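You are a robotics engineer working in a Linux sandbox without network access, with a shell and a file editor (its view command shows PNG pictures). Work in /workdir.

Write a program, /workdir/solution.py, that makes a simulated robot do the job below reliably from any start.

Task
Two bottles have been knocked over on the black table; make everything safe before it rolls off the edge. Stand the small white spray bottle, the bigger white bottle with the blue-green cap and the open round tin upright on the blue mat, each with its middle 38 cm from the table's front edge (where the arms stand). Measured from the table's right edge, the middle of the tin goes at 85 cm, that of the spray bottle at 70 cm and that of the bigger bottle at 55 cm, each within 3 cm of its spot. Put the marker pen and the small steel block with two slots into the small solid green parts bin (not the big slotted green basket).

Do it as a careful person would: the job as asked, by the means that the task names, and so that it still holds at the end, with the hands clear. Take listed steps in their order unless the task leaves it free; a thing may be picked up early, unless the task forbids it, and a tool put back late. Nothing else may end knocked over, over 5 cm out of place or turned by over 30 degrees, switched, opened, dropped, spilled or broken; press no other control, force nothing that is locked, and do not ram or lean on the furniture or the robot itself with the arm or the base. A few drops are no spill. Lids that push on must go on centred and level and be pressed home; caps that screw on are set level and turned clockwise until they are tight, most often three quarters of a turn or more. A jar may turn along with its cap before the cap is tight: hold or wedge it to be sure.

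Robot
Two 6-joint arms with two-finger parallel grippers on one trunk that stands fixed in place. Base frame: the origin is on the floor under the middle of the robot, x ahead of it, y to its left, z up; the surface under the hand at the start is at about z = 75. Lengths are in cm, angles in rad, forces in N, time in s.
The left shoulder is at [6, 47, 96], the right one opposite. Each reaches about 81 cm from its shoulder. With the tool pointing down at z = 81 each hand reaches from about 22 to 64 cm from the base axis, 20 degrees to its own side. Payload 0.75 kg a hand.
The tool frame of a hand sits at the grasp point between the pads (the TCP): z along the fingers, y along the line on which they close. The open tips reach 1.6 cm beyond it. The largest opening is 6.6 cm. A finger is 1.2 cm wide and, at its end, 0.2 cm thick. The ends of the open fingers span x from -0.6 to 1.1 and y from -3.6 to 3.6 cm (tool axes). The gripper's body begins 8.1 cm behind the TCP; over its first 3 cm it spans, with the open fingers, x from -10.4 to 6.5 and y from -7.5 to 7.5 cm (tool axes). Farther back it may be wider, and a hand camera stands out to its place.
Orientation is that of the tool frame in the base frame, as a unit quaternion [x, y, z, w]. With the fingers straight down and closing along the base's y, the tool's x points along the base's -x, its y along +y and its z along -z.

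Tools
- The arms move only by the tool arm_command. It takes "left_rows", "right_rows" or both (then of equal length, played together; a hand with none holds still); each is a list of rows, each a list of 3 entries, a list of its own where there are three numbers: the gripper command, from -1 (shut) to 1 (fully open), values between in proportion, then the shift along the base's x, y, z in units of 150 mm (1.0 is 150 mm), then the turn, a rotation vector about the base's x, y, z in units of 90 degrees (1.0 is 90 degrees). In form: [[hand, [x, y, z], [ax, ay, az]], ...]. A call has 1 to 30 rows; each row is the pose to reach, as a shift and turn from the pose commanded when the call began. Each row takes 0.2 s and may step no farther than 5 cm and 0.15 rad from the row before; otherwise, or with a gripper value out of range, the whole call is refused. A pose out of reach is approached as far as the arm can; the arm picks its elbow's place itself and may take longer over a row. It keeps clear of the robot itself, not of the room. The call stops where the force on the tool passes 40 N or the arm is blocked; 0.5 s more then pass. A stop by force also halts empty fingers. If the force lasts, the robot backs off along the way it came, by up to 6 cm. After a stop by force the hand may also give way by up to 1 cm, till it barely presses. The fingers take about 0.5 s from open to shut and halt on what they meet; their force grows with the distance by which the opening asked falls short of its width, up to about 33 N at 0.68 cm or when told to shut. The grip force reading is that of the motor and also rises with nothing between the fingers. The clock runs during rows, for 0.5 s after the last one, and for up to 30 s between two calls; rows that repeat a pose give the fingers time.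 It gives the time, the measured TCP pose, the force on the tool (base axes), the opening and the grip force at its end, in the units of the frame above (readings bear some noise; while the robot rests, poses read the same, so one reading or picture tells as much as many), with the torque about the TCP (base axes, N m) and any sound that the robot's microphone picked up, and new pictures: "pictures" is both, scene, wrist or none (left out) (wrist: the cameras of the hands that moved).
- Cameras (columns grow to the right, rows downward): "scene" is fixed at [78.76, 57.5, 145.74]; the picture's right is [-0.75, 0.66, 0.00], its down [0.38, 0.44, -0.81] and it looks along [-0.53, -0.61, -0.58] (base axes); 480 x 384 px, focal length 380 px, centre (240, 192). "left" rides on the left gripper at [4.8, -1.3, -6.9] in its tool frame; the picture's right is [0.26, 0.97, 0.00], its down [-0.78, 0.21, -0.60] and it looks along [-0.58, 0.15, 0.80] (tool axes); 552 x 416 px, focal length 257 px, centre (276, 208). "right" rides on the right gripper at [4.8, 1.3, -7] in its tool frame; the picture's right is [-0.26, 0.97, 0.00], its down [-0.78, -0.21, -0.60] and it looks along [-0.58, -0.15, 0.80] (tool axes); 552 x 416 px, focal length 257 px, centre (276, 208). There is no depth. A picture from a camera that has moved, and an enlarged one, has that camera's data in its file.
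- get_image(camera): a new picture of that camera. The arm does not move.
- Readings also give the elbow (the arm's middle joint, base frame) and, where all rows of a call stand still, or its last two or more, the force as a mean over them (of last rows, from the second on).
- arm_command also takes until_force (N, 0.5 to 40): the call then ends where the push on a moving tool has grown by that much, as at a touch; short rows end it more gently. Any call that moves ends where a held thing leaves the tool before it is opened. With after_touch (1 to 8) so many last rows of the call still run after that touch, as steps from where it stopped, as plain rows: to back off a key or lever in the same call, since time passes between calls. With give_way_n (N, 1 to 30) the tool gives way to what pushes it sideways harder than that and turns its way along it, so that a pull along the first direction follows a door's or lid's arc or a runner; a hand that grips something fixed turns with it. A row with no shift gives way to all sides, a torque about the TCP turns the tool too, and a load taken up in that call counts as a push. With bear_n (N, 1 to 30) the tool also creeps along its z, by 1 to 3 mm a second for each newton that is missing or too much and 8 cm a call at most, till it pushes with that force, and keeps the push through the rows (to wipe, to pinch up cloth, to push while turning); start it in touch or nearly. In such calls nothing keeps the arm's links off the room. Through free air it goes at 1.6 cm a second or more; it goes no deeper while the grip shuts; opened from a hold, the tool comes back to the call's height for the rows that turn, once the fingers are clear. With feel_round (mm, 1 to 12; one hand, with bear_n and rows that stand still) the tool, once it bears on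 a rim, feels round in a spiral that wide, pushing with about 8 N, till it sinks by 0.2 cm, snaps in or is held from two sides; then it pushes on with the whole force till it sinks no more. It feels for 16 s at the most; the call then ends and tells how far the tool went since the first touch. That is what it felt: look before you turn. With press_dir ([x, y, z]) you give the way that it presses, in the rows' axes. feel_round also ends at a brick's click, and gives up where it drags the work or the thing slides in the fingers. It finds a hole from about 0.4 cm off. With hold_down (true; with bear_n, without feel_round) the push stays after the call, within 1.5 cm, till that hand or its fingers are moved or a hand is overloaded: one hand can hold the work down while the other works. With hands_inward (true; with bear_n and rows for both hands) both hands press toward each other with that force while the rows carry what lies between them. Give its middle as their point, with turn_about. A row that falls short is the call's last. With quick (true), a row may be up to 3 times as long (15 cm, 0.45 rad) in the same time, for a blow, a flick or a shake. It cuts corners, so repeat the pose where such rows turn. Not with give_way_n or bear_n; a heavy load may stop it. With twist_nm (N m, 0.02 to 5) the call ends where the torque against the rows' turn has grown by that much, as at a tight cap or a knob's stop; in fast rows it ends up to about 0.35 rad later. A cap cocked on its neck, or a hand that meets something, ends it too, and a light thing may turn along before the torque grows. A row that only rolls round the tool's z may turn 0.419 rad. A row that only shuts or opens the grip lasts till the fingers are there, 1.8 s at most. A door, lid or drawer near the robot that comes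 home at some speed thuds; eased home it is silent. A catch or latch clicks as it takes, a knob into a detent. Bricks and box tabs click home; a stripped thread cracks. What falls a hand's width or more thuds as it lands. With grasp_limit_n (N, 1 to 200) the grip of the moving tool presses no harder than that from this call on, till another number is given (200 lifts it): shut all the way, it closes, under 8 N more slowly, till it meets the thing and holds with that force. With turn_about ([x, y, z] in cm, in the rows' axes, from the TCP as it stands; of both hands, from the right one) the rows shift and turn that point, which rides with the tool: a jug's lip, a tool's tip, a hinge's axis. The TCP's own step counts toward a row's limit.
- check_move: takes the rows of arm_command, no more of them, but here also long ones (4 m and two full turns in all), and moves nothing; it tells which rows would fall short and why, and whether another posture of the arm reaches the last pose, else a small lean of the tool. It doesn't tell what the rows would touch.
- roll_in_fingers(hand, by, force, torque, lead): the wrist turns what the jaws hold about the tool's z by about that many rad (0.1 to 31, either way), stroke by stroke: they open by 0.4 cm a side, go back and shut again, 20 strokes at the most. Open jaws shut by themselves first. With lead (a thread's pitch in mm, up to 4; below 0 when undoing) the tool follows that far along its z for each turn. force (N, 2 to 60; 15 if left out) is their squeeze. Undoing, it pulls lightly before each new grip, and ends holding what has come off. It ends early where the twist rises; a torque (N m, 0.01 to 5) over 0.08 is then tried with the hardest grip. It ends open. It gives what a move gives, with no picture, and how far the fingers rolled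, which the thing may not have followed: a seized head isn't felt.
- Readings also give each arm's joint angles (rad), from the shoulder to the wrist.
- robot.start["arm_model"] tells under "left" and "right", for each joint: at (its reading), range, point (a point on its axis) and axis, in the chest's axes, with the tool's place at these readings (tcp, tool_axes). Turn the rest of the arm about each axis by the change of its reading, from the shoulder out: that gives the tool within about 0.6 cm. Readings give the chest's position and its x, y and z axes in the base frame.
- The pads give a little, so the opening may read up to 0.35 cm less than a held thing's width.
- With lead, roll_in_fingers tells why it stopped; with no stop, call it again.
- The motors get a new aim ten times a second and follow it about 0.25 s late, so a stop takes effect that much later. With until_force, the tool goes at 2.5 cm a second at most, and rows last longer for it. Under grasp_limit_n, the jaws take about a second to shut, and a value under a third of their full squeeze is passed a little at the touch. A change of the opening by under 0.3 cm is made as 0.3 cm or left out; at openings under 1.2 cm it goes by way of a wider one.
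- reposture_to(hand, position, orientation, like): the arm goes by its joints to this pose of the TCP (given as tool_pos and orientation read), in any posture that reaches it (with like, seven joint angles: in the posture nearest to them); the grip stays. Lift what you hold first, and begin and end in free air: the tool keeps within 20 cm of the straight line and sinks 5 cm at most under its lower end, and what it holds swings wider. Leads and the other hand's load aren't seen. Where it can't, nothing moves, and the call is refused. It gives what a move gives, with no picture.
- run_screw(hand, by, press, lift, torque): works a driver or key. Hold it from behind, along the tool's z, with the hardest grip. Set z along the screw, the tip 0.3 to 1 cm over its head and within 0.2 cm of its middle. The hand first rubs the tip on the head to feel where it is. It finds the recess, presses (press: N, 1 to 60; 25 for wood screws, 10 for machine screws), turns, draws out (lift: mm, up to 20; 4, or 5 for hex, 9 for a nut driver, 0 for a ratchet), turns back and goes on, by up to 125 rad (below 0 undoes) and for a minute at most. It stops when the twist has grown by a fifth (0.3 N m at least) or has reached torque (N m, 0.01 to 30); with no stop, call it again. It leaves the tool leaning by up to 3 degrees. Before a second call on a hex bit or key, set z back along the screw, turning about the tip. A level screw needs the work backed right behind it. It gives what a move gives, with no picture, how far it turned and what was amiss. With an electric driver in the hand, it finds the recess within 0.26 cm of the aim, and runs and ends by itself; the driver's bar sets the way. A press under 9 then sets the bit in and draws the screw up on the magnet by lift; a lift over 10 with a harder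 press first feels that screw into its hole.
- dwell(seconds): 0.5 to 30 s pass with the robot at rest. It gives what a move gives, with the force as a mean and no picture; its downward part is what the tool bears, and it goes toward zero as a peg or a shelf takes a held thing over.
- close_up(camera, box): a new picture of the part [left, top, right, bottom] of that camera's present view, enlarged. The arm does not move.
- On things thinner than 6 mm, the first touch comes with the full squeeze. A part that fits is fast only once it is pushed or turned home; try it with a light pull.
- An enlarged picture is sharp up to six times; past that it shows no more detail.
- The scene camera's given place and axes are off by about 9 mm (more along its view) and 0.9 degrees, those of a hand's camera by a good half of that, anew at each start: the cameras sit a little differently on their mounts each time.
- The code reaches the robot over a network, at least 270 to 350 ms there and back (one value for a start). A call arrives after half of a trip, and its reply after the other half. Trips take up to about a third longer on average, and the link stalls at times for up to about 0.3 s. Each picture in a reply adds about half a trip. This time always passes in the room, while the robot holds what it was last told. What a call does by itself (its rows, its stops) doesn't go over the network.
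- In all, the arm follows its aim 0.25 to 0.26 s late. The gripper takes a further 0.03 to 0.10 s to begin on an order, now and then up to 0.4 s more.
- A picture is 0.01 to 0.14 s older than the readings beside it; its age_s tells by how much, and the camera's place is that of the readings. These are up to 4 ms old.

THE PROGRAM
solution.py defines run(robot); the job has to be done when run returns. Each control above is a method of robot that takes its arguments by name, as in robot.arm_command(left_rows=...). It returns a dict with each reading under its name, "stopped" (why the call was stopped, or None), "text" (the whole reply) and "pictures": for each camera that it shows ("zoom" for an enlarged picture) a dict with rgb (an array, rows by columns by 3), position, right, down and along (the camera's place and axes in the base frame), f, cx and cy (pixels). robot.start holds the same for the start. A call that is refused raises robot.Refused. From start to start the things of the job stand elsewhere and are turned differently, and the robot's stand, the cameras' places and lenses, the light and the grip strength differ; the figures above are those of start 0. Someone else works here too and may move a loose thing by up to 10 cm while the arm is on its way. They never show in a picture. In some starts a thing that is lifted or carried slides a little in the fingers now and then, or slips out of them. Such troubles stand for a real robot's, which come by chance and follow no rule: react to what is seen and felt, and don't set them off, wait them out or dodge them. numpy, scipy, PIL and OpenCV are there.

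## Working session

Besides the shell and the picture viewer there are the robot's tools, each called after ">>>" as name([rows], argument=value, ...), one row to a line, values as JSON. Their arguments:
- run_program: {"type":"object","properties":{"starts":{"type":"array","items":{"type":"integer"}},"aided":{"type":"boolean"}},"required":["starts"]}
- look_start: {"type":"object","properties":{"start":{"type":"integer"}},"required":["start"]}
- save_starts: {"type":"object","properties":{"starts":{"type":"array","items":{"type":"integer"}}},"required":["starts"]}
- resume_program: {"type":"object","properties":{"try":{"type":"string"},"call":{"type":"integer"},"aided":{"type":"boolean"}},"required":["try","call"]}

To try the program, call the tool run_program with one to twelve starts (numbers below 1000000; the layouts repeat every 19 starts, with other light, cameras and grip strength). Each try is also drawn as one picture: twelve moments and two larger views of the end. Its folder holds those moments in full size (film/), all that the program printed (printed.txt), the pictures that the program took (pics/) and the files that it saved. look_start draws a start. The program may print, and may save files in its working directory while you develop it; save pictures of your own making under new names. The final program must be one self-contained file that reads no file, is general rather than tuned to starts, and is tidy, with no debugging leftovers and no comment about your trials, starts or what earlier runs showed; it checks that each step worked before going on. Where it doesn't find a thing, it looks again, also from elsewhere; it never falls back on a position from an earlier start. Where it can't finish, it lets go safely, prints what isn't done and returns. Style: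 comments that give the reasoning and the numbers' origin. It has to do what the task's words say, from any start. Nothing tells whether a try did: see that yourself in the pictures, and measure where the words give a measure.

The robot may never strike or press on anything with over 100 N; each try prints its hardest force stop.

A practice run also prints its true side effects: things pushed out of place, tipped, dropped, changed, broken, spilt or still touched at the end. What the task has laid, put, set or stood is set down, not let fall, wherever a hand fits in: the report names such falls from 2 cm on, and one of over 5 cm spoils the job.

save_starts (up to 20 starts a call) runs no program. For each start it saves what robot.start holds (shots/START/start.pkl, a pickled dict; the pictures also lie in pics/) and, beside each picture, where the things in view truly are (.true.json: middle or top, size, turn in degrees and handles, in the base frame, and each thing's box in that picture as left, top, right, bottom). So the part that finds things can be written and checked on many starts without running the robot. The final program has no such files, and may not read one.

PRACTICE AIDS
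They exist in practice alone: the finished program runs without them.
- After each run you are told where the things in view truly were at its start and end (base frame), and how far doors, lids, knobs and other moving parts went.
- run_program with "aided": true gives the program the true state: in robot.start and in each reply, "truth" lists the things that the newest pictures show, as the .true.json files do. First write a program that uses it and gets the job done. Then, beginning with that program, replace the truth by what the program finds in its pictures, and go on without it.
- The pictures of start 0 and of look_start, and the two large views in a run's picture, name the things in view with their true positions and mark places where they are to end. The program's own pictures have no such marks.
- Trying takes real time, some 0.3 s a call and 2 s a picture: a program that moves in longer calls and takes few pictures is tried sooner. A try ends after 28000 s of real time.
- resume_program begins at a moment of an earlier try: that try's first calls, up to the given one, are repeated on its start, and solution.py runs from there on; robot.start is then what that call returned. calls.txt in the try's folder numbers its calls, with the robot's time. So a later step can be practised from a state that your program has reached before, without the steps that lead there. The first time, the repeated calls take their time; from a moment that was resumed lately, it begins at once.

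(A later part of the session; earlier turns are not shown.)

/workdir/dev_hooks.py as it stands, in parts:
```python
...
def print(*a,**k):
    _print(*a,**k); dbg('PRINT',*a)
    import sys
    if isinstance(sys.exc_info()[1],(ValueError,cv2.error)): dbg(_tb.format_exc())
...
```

View /workdir/runs/029_start403/film.png

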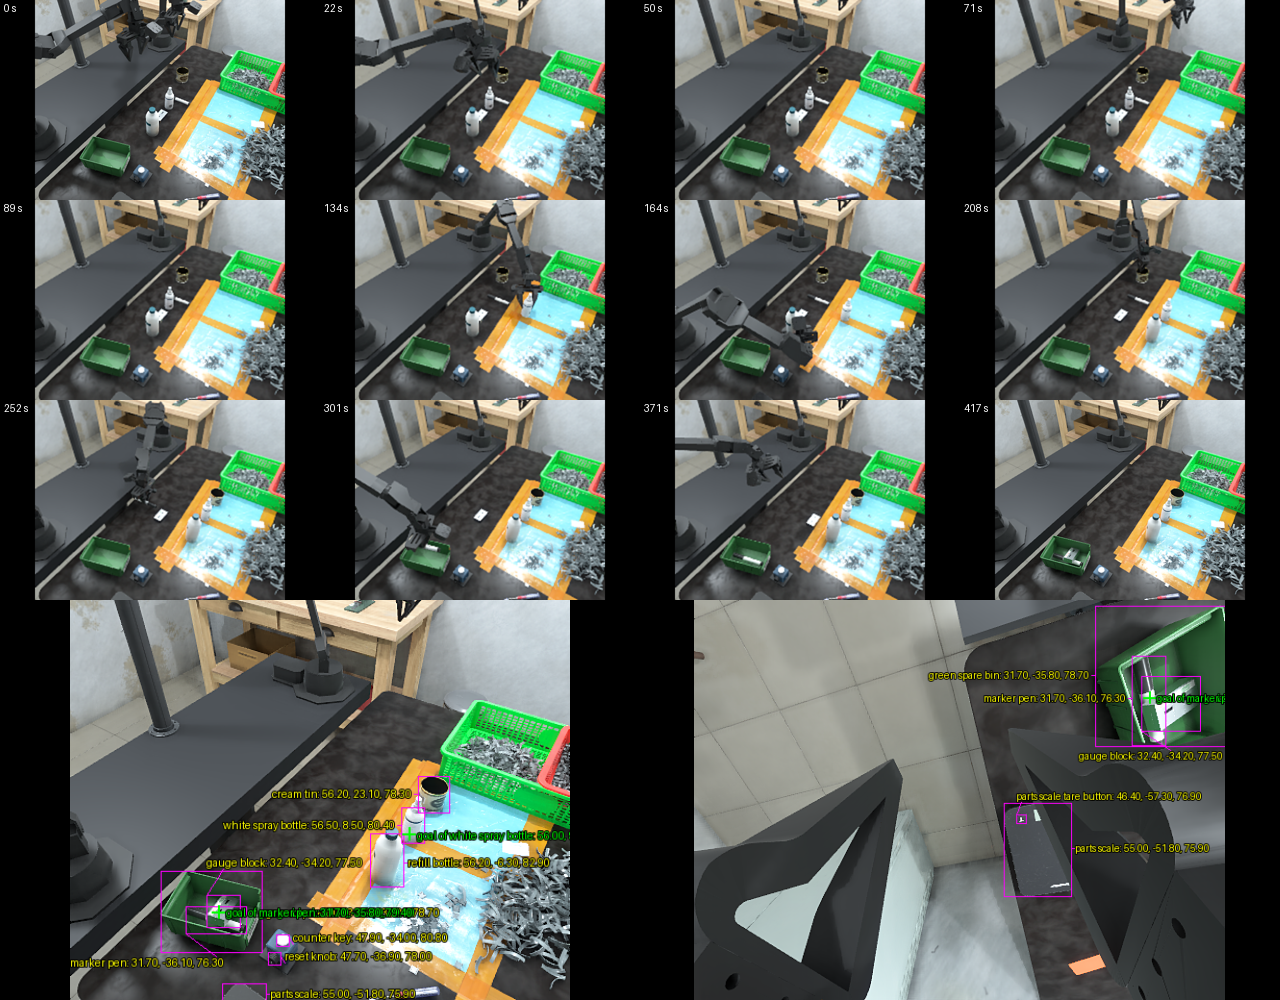

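View /workdir/runs/029_start408/film.png

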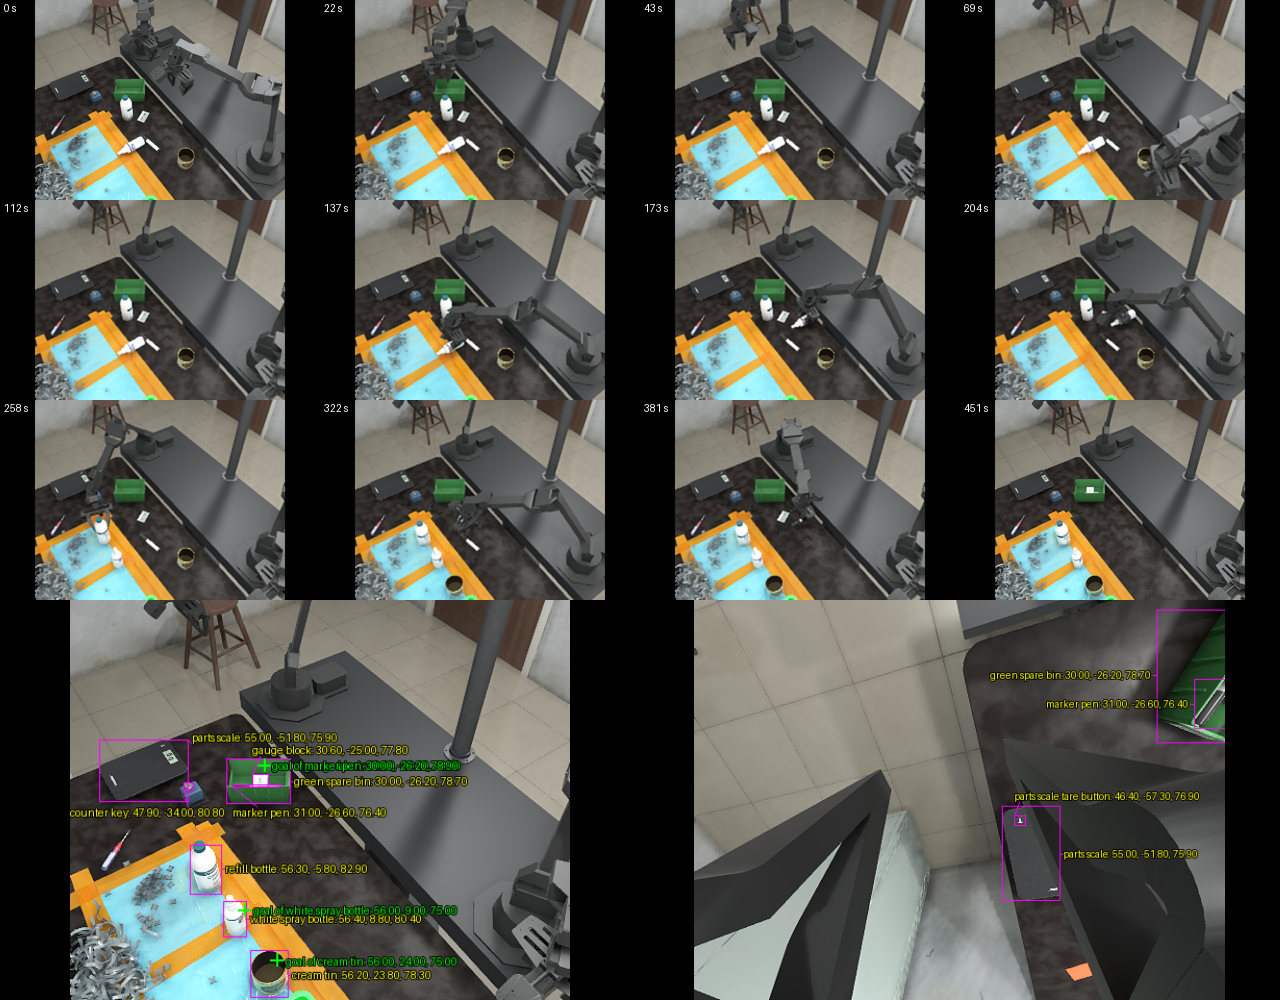

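```bash
cd /workdir && for s in 403 408; do echo "== $s"; grep -B3 -A9 "reposture_to" runs/029_start$s/calls.txt | awk '$1>40' | tr '\n' ';'; echo; done; ls runs/029_start408/pics | grep png | sed -n 20,40p | tr '\n' ' '; echo; for s in 403 408; do python - <<E
import cv2,glob,numpy as np
L=[l.split() for l in open('runs/029_start$s/calls.txt')]
k=max(i for i,l in enumerate(L) if l[3]=='reposture_to'); n=sum(l[3] in('get_image','close_up') for l in L[:k])
P=sorted(glob.glob('runs/029_start$s/pics/*.png')); P=P[len(P)-sum(l[3] in('get_image','close_up') for l in L):]
print($s,L[k],P[n-1:n+3])
cv2.imwrite('/tmp/s$s.png',np.hstack([cv2.resize(cv2.imread(p),(380,285)) for p in P[n-1:n+3]]))
E
done; python -c "
import cv2,numpy as np
cv2.imwrite('/workdir/view/slips.png',np.vstack([cv2.imread('/tmp/s403.png'),cv2.imread('/tmp/s408.png')]))"
```

```text
== 403
190 335.2 s get_image;191 336.9 s arm_command;192 339.1 s arm_command;193 340.2 s reposture_to;194 341.8 s arm_command;195 345.1 s arm_command;196 345.5 s close_up;197 347.4 s arm_command;198 348.6 s arm_command;199 349.0 s get_image;200 349.5 s close_up;201 351.7 s arm_command;202 352.0 s get_image;
== 408
52 129.2 s get_image;53 131.3 s arm_command;54 134.1 s arm_command;55 135.1 s reposture_to;56 136.7 s arm_command;57 139.7 s arm_command;58 140.0 s close_up;59 142.8 s arm_command;60 143.1 s get_image;61 143.6 s close_up;62 146.0 s arm_command;63 146.3 s get_image;64 146.8 s close_up;
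053_zoom.png 054_zoom.png 056_zoom.png 057_zoom.png 062_left.png 064_left.png 066_left.png 069_left.png 076_zoom.png 078_left.png 079_zoom.png 082_left.png 083_zoom.png 087_left.png 089_left.png 091_left.png 093_left.png 098_left.png 099_zoom.png 112_left.png 113_zoom.png 
403 ['193', '340.2', 's', 'reposture_to'] ['runs/029_start403/pics/222_right.png', 'runs/029_start403/pics/228_zoom.png', 'runs/029_start403/pics/231_right.png', 'runs/029_start403/pics/232_zoom.png']
408 ['55', '135.1', 's', 'reposture_to'] ['runs/029_start408/pics/069_left.png', 'runs/029_start408/pics/076_zoom.png', 'runs/029_start408/pics/078_left.png', 'runs/029_start408/pics/079_zoom.png']
```

View /workdir/view/slips.png

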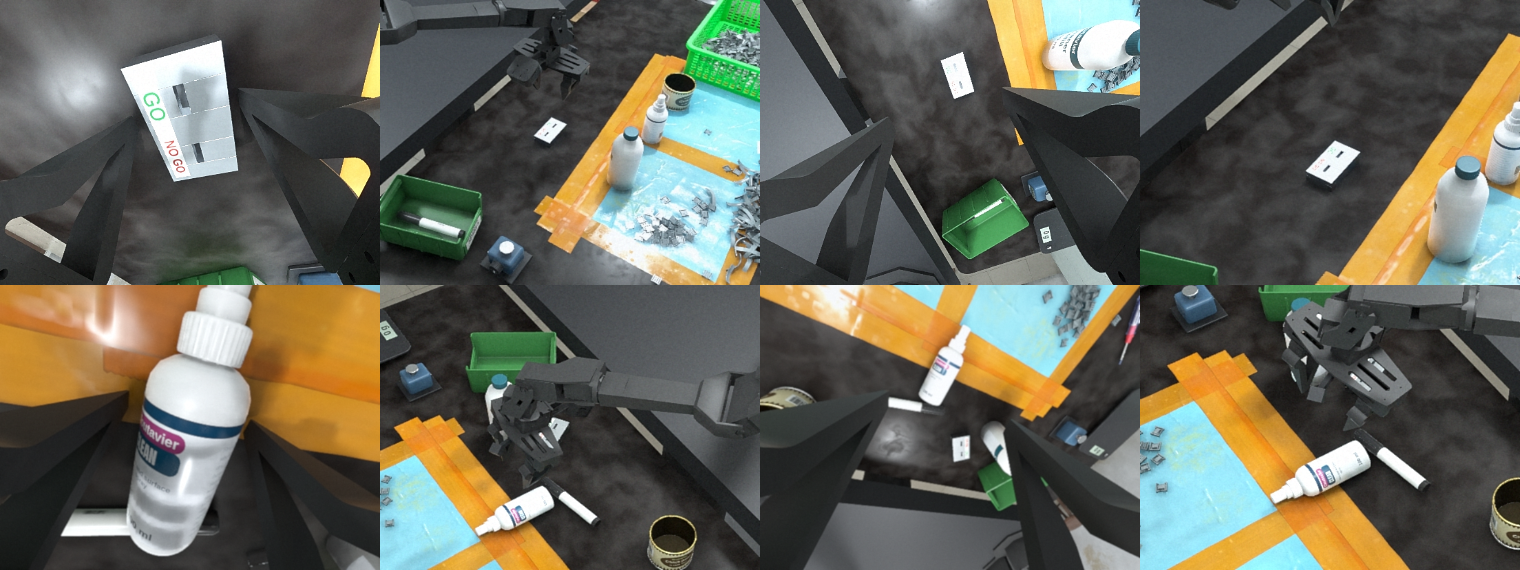

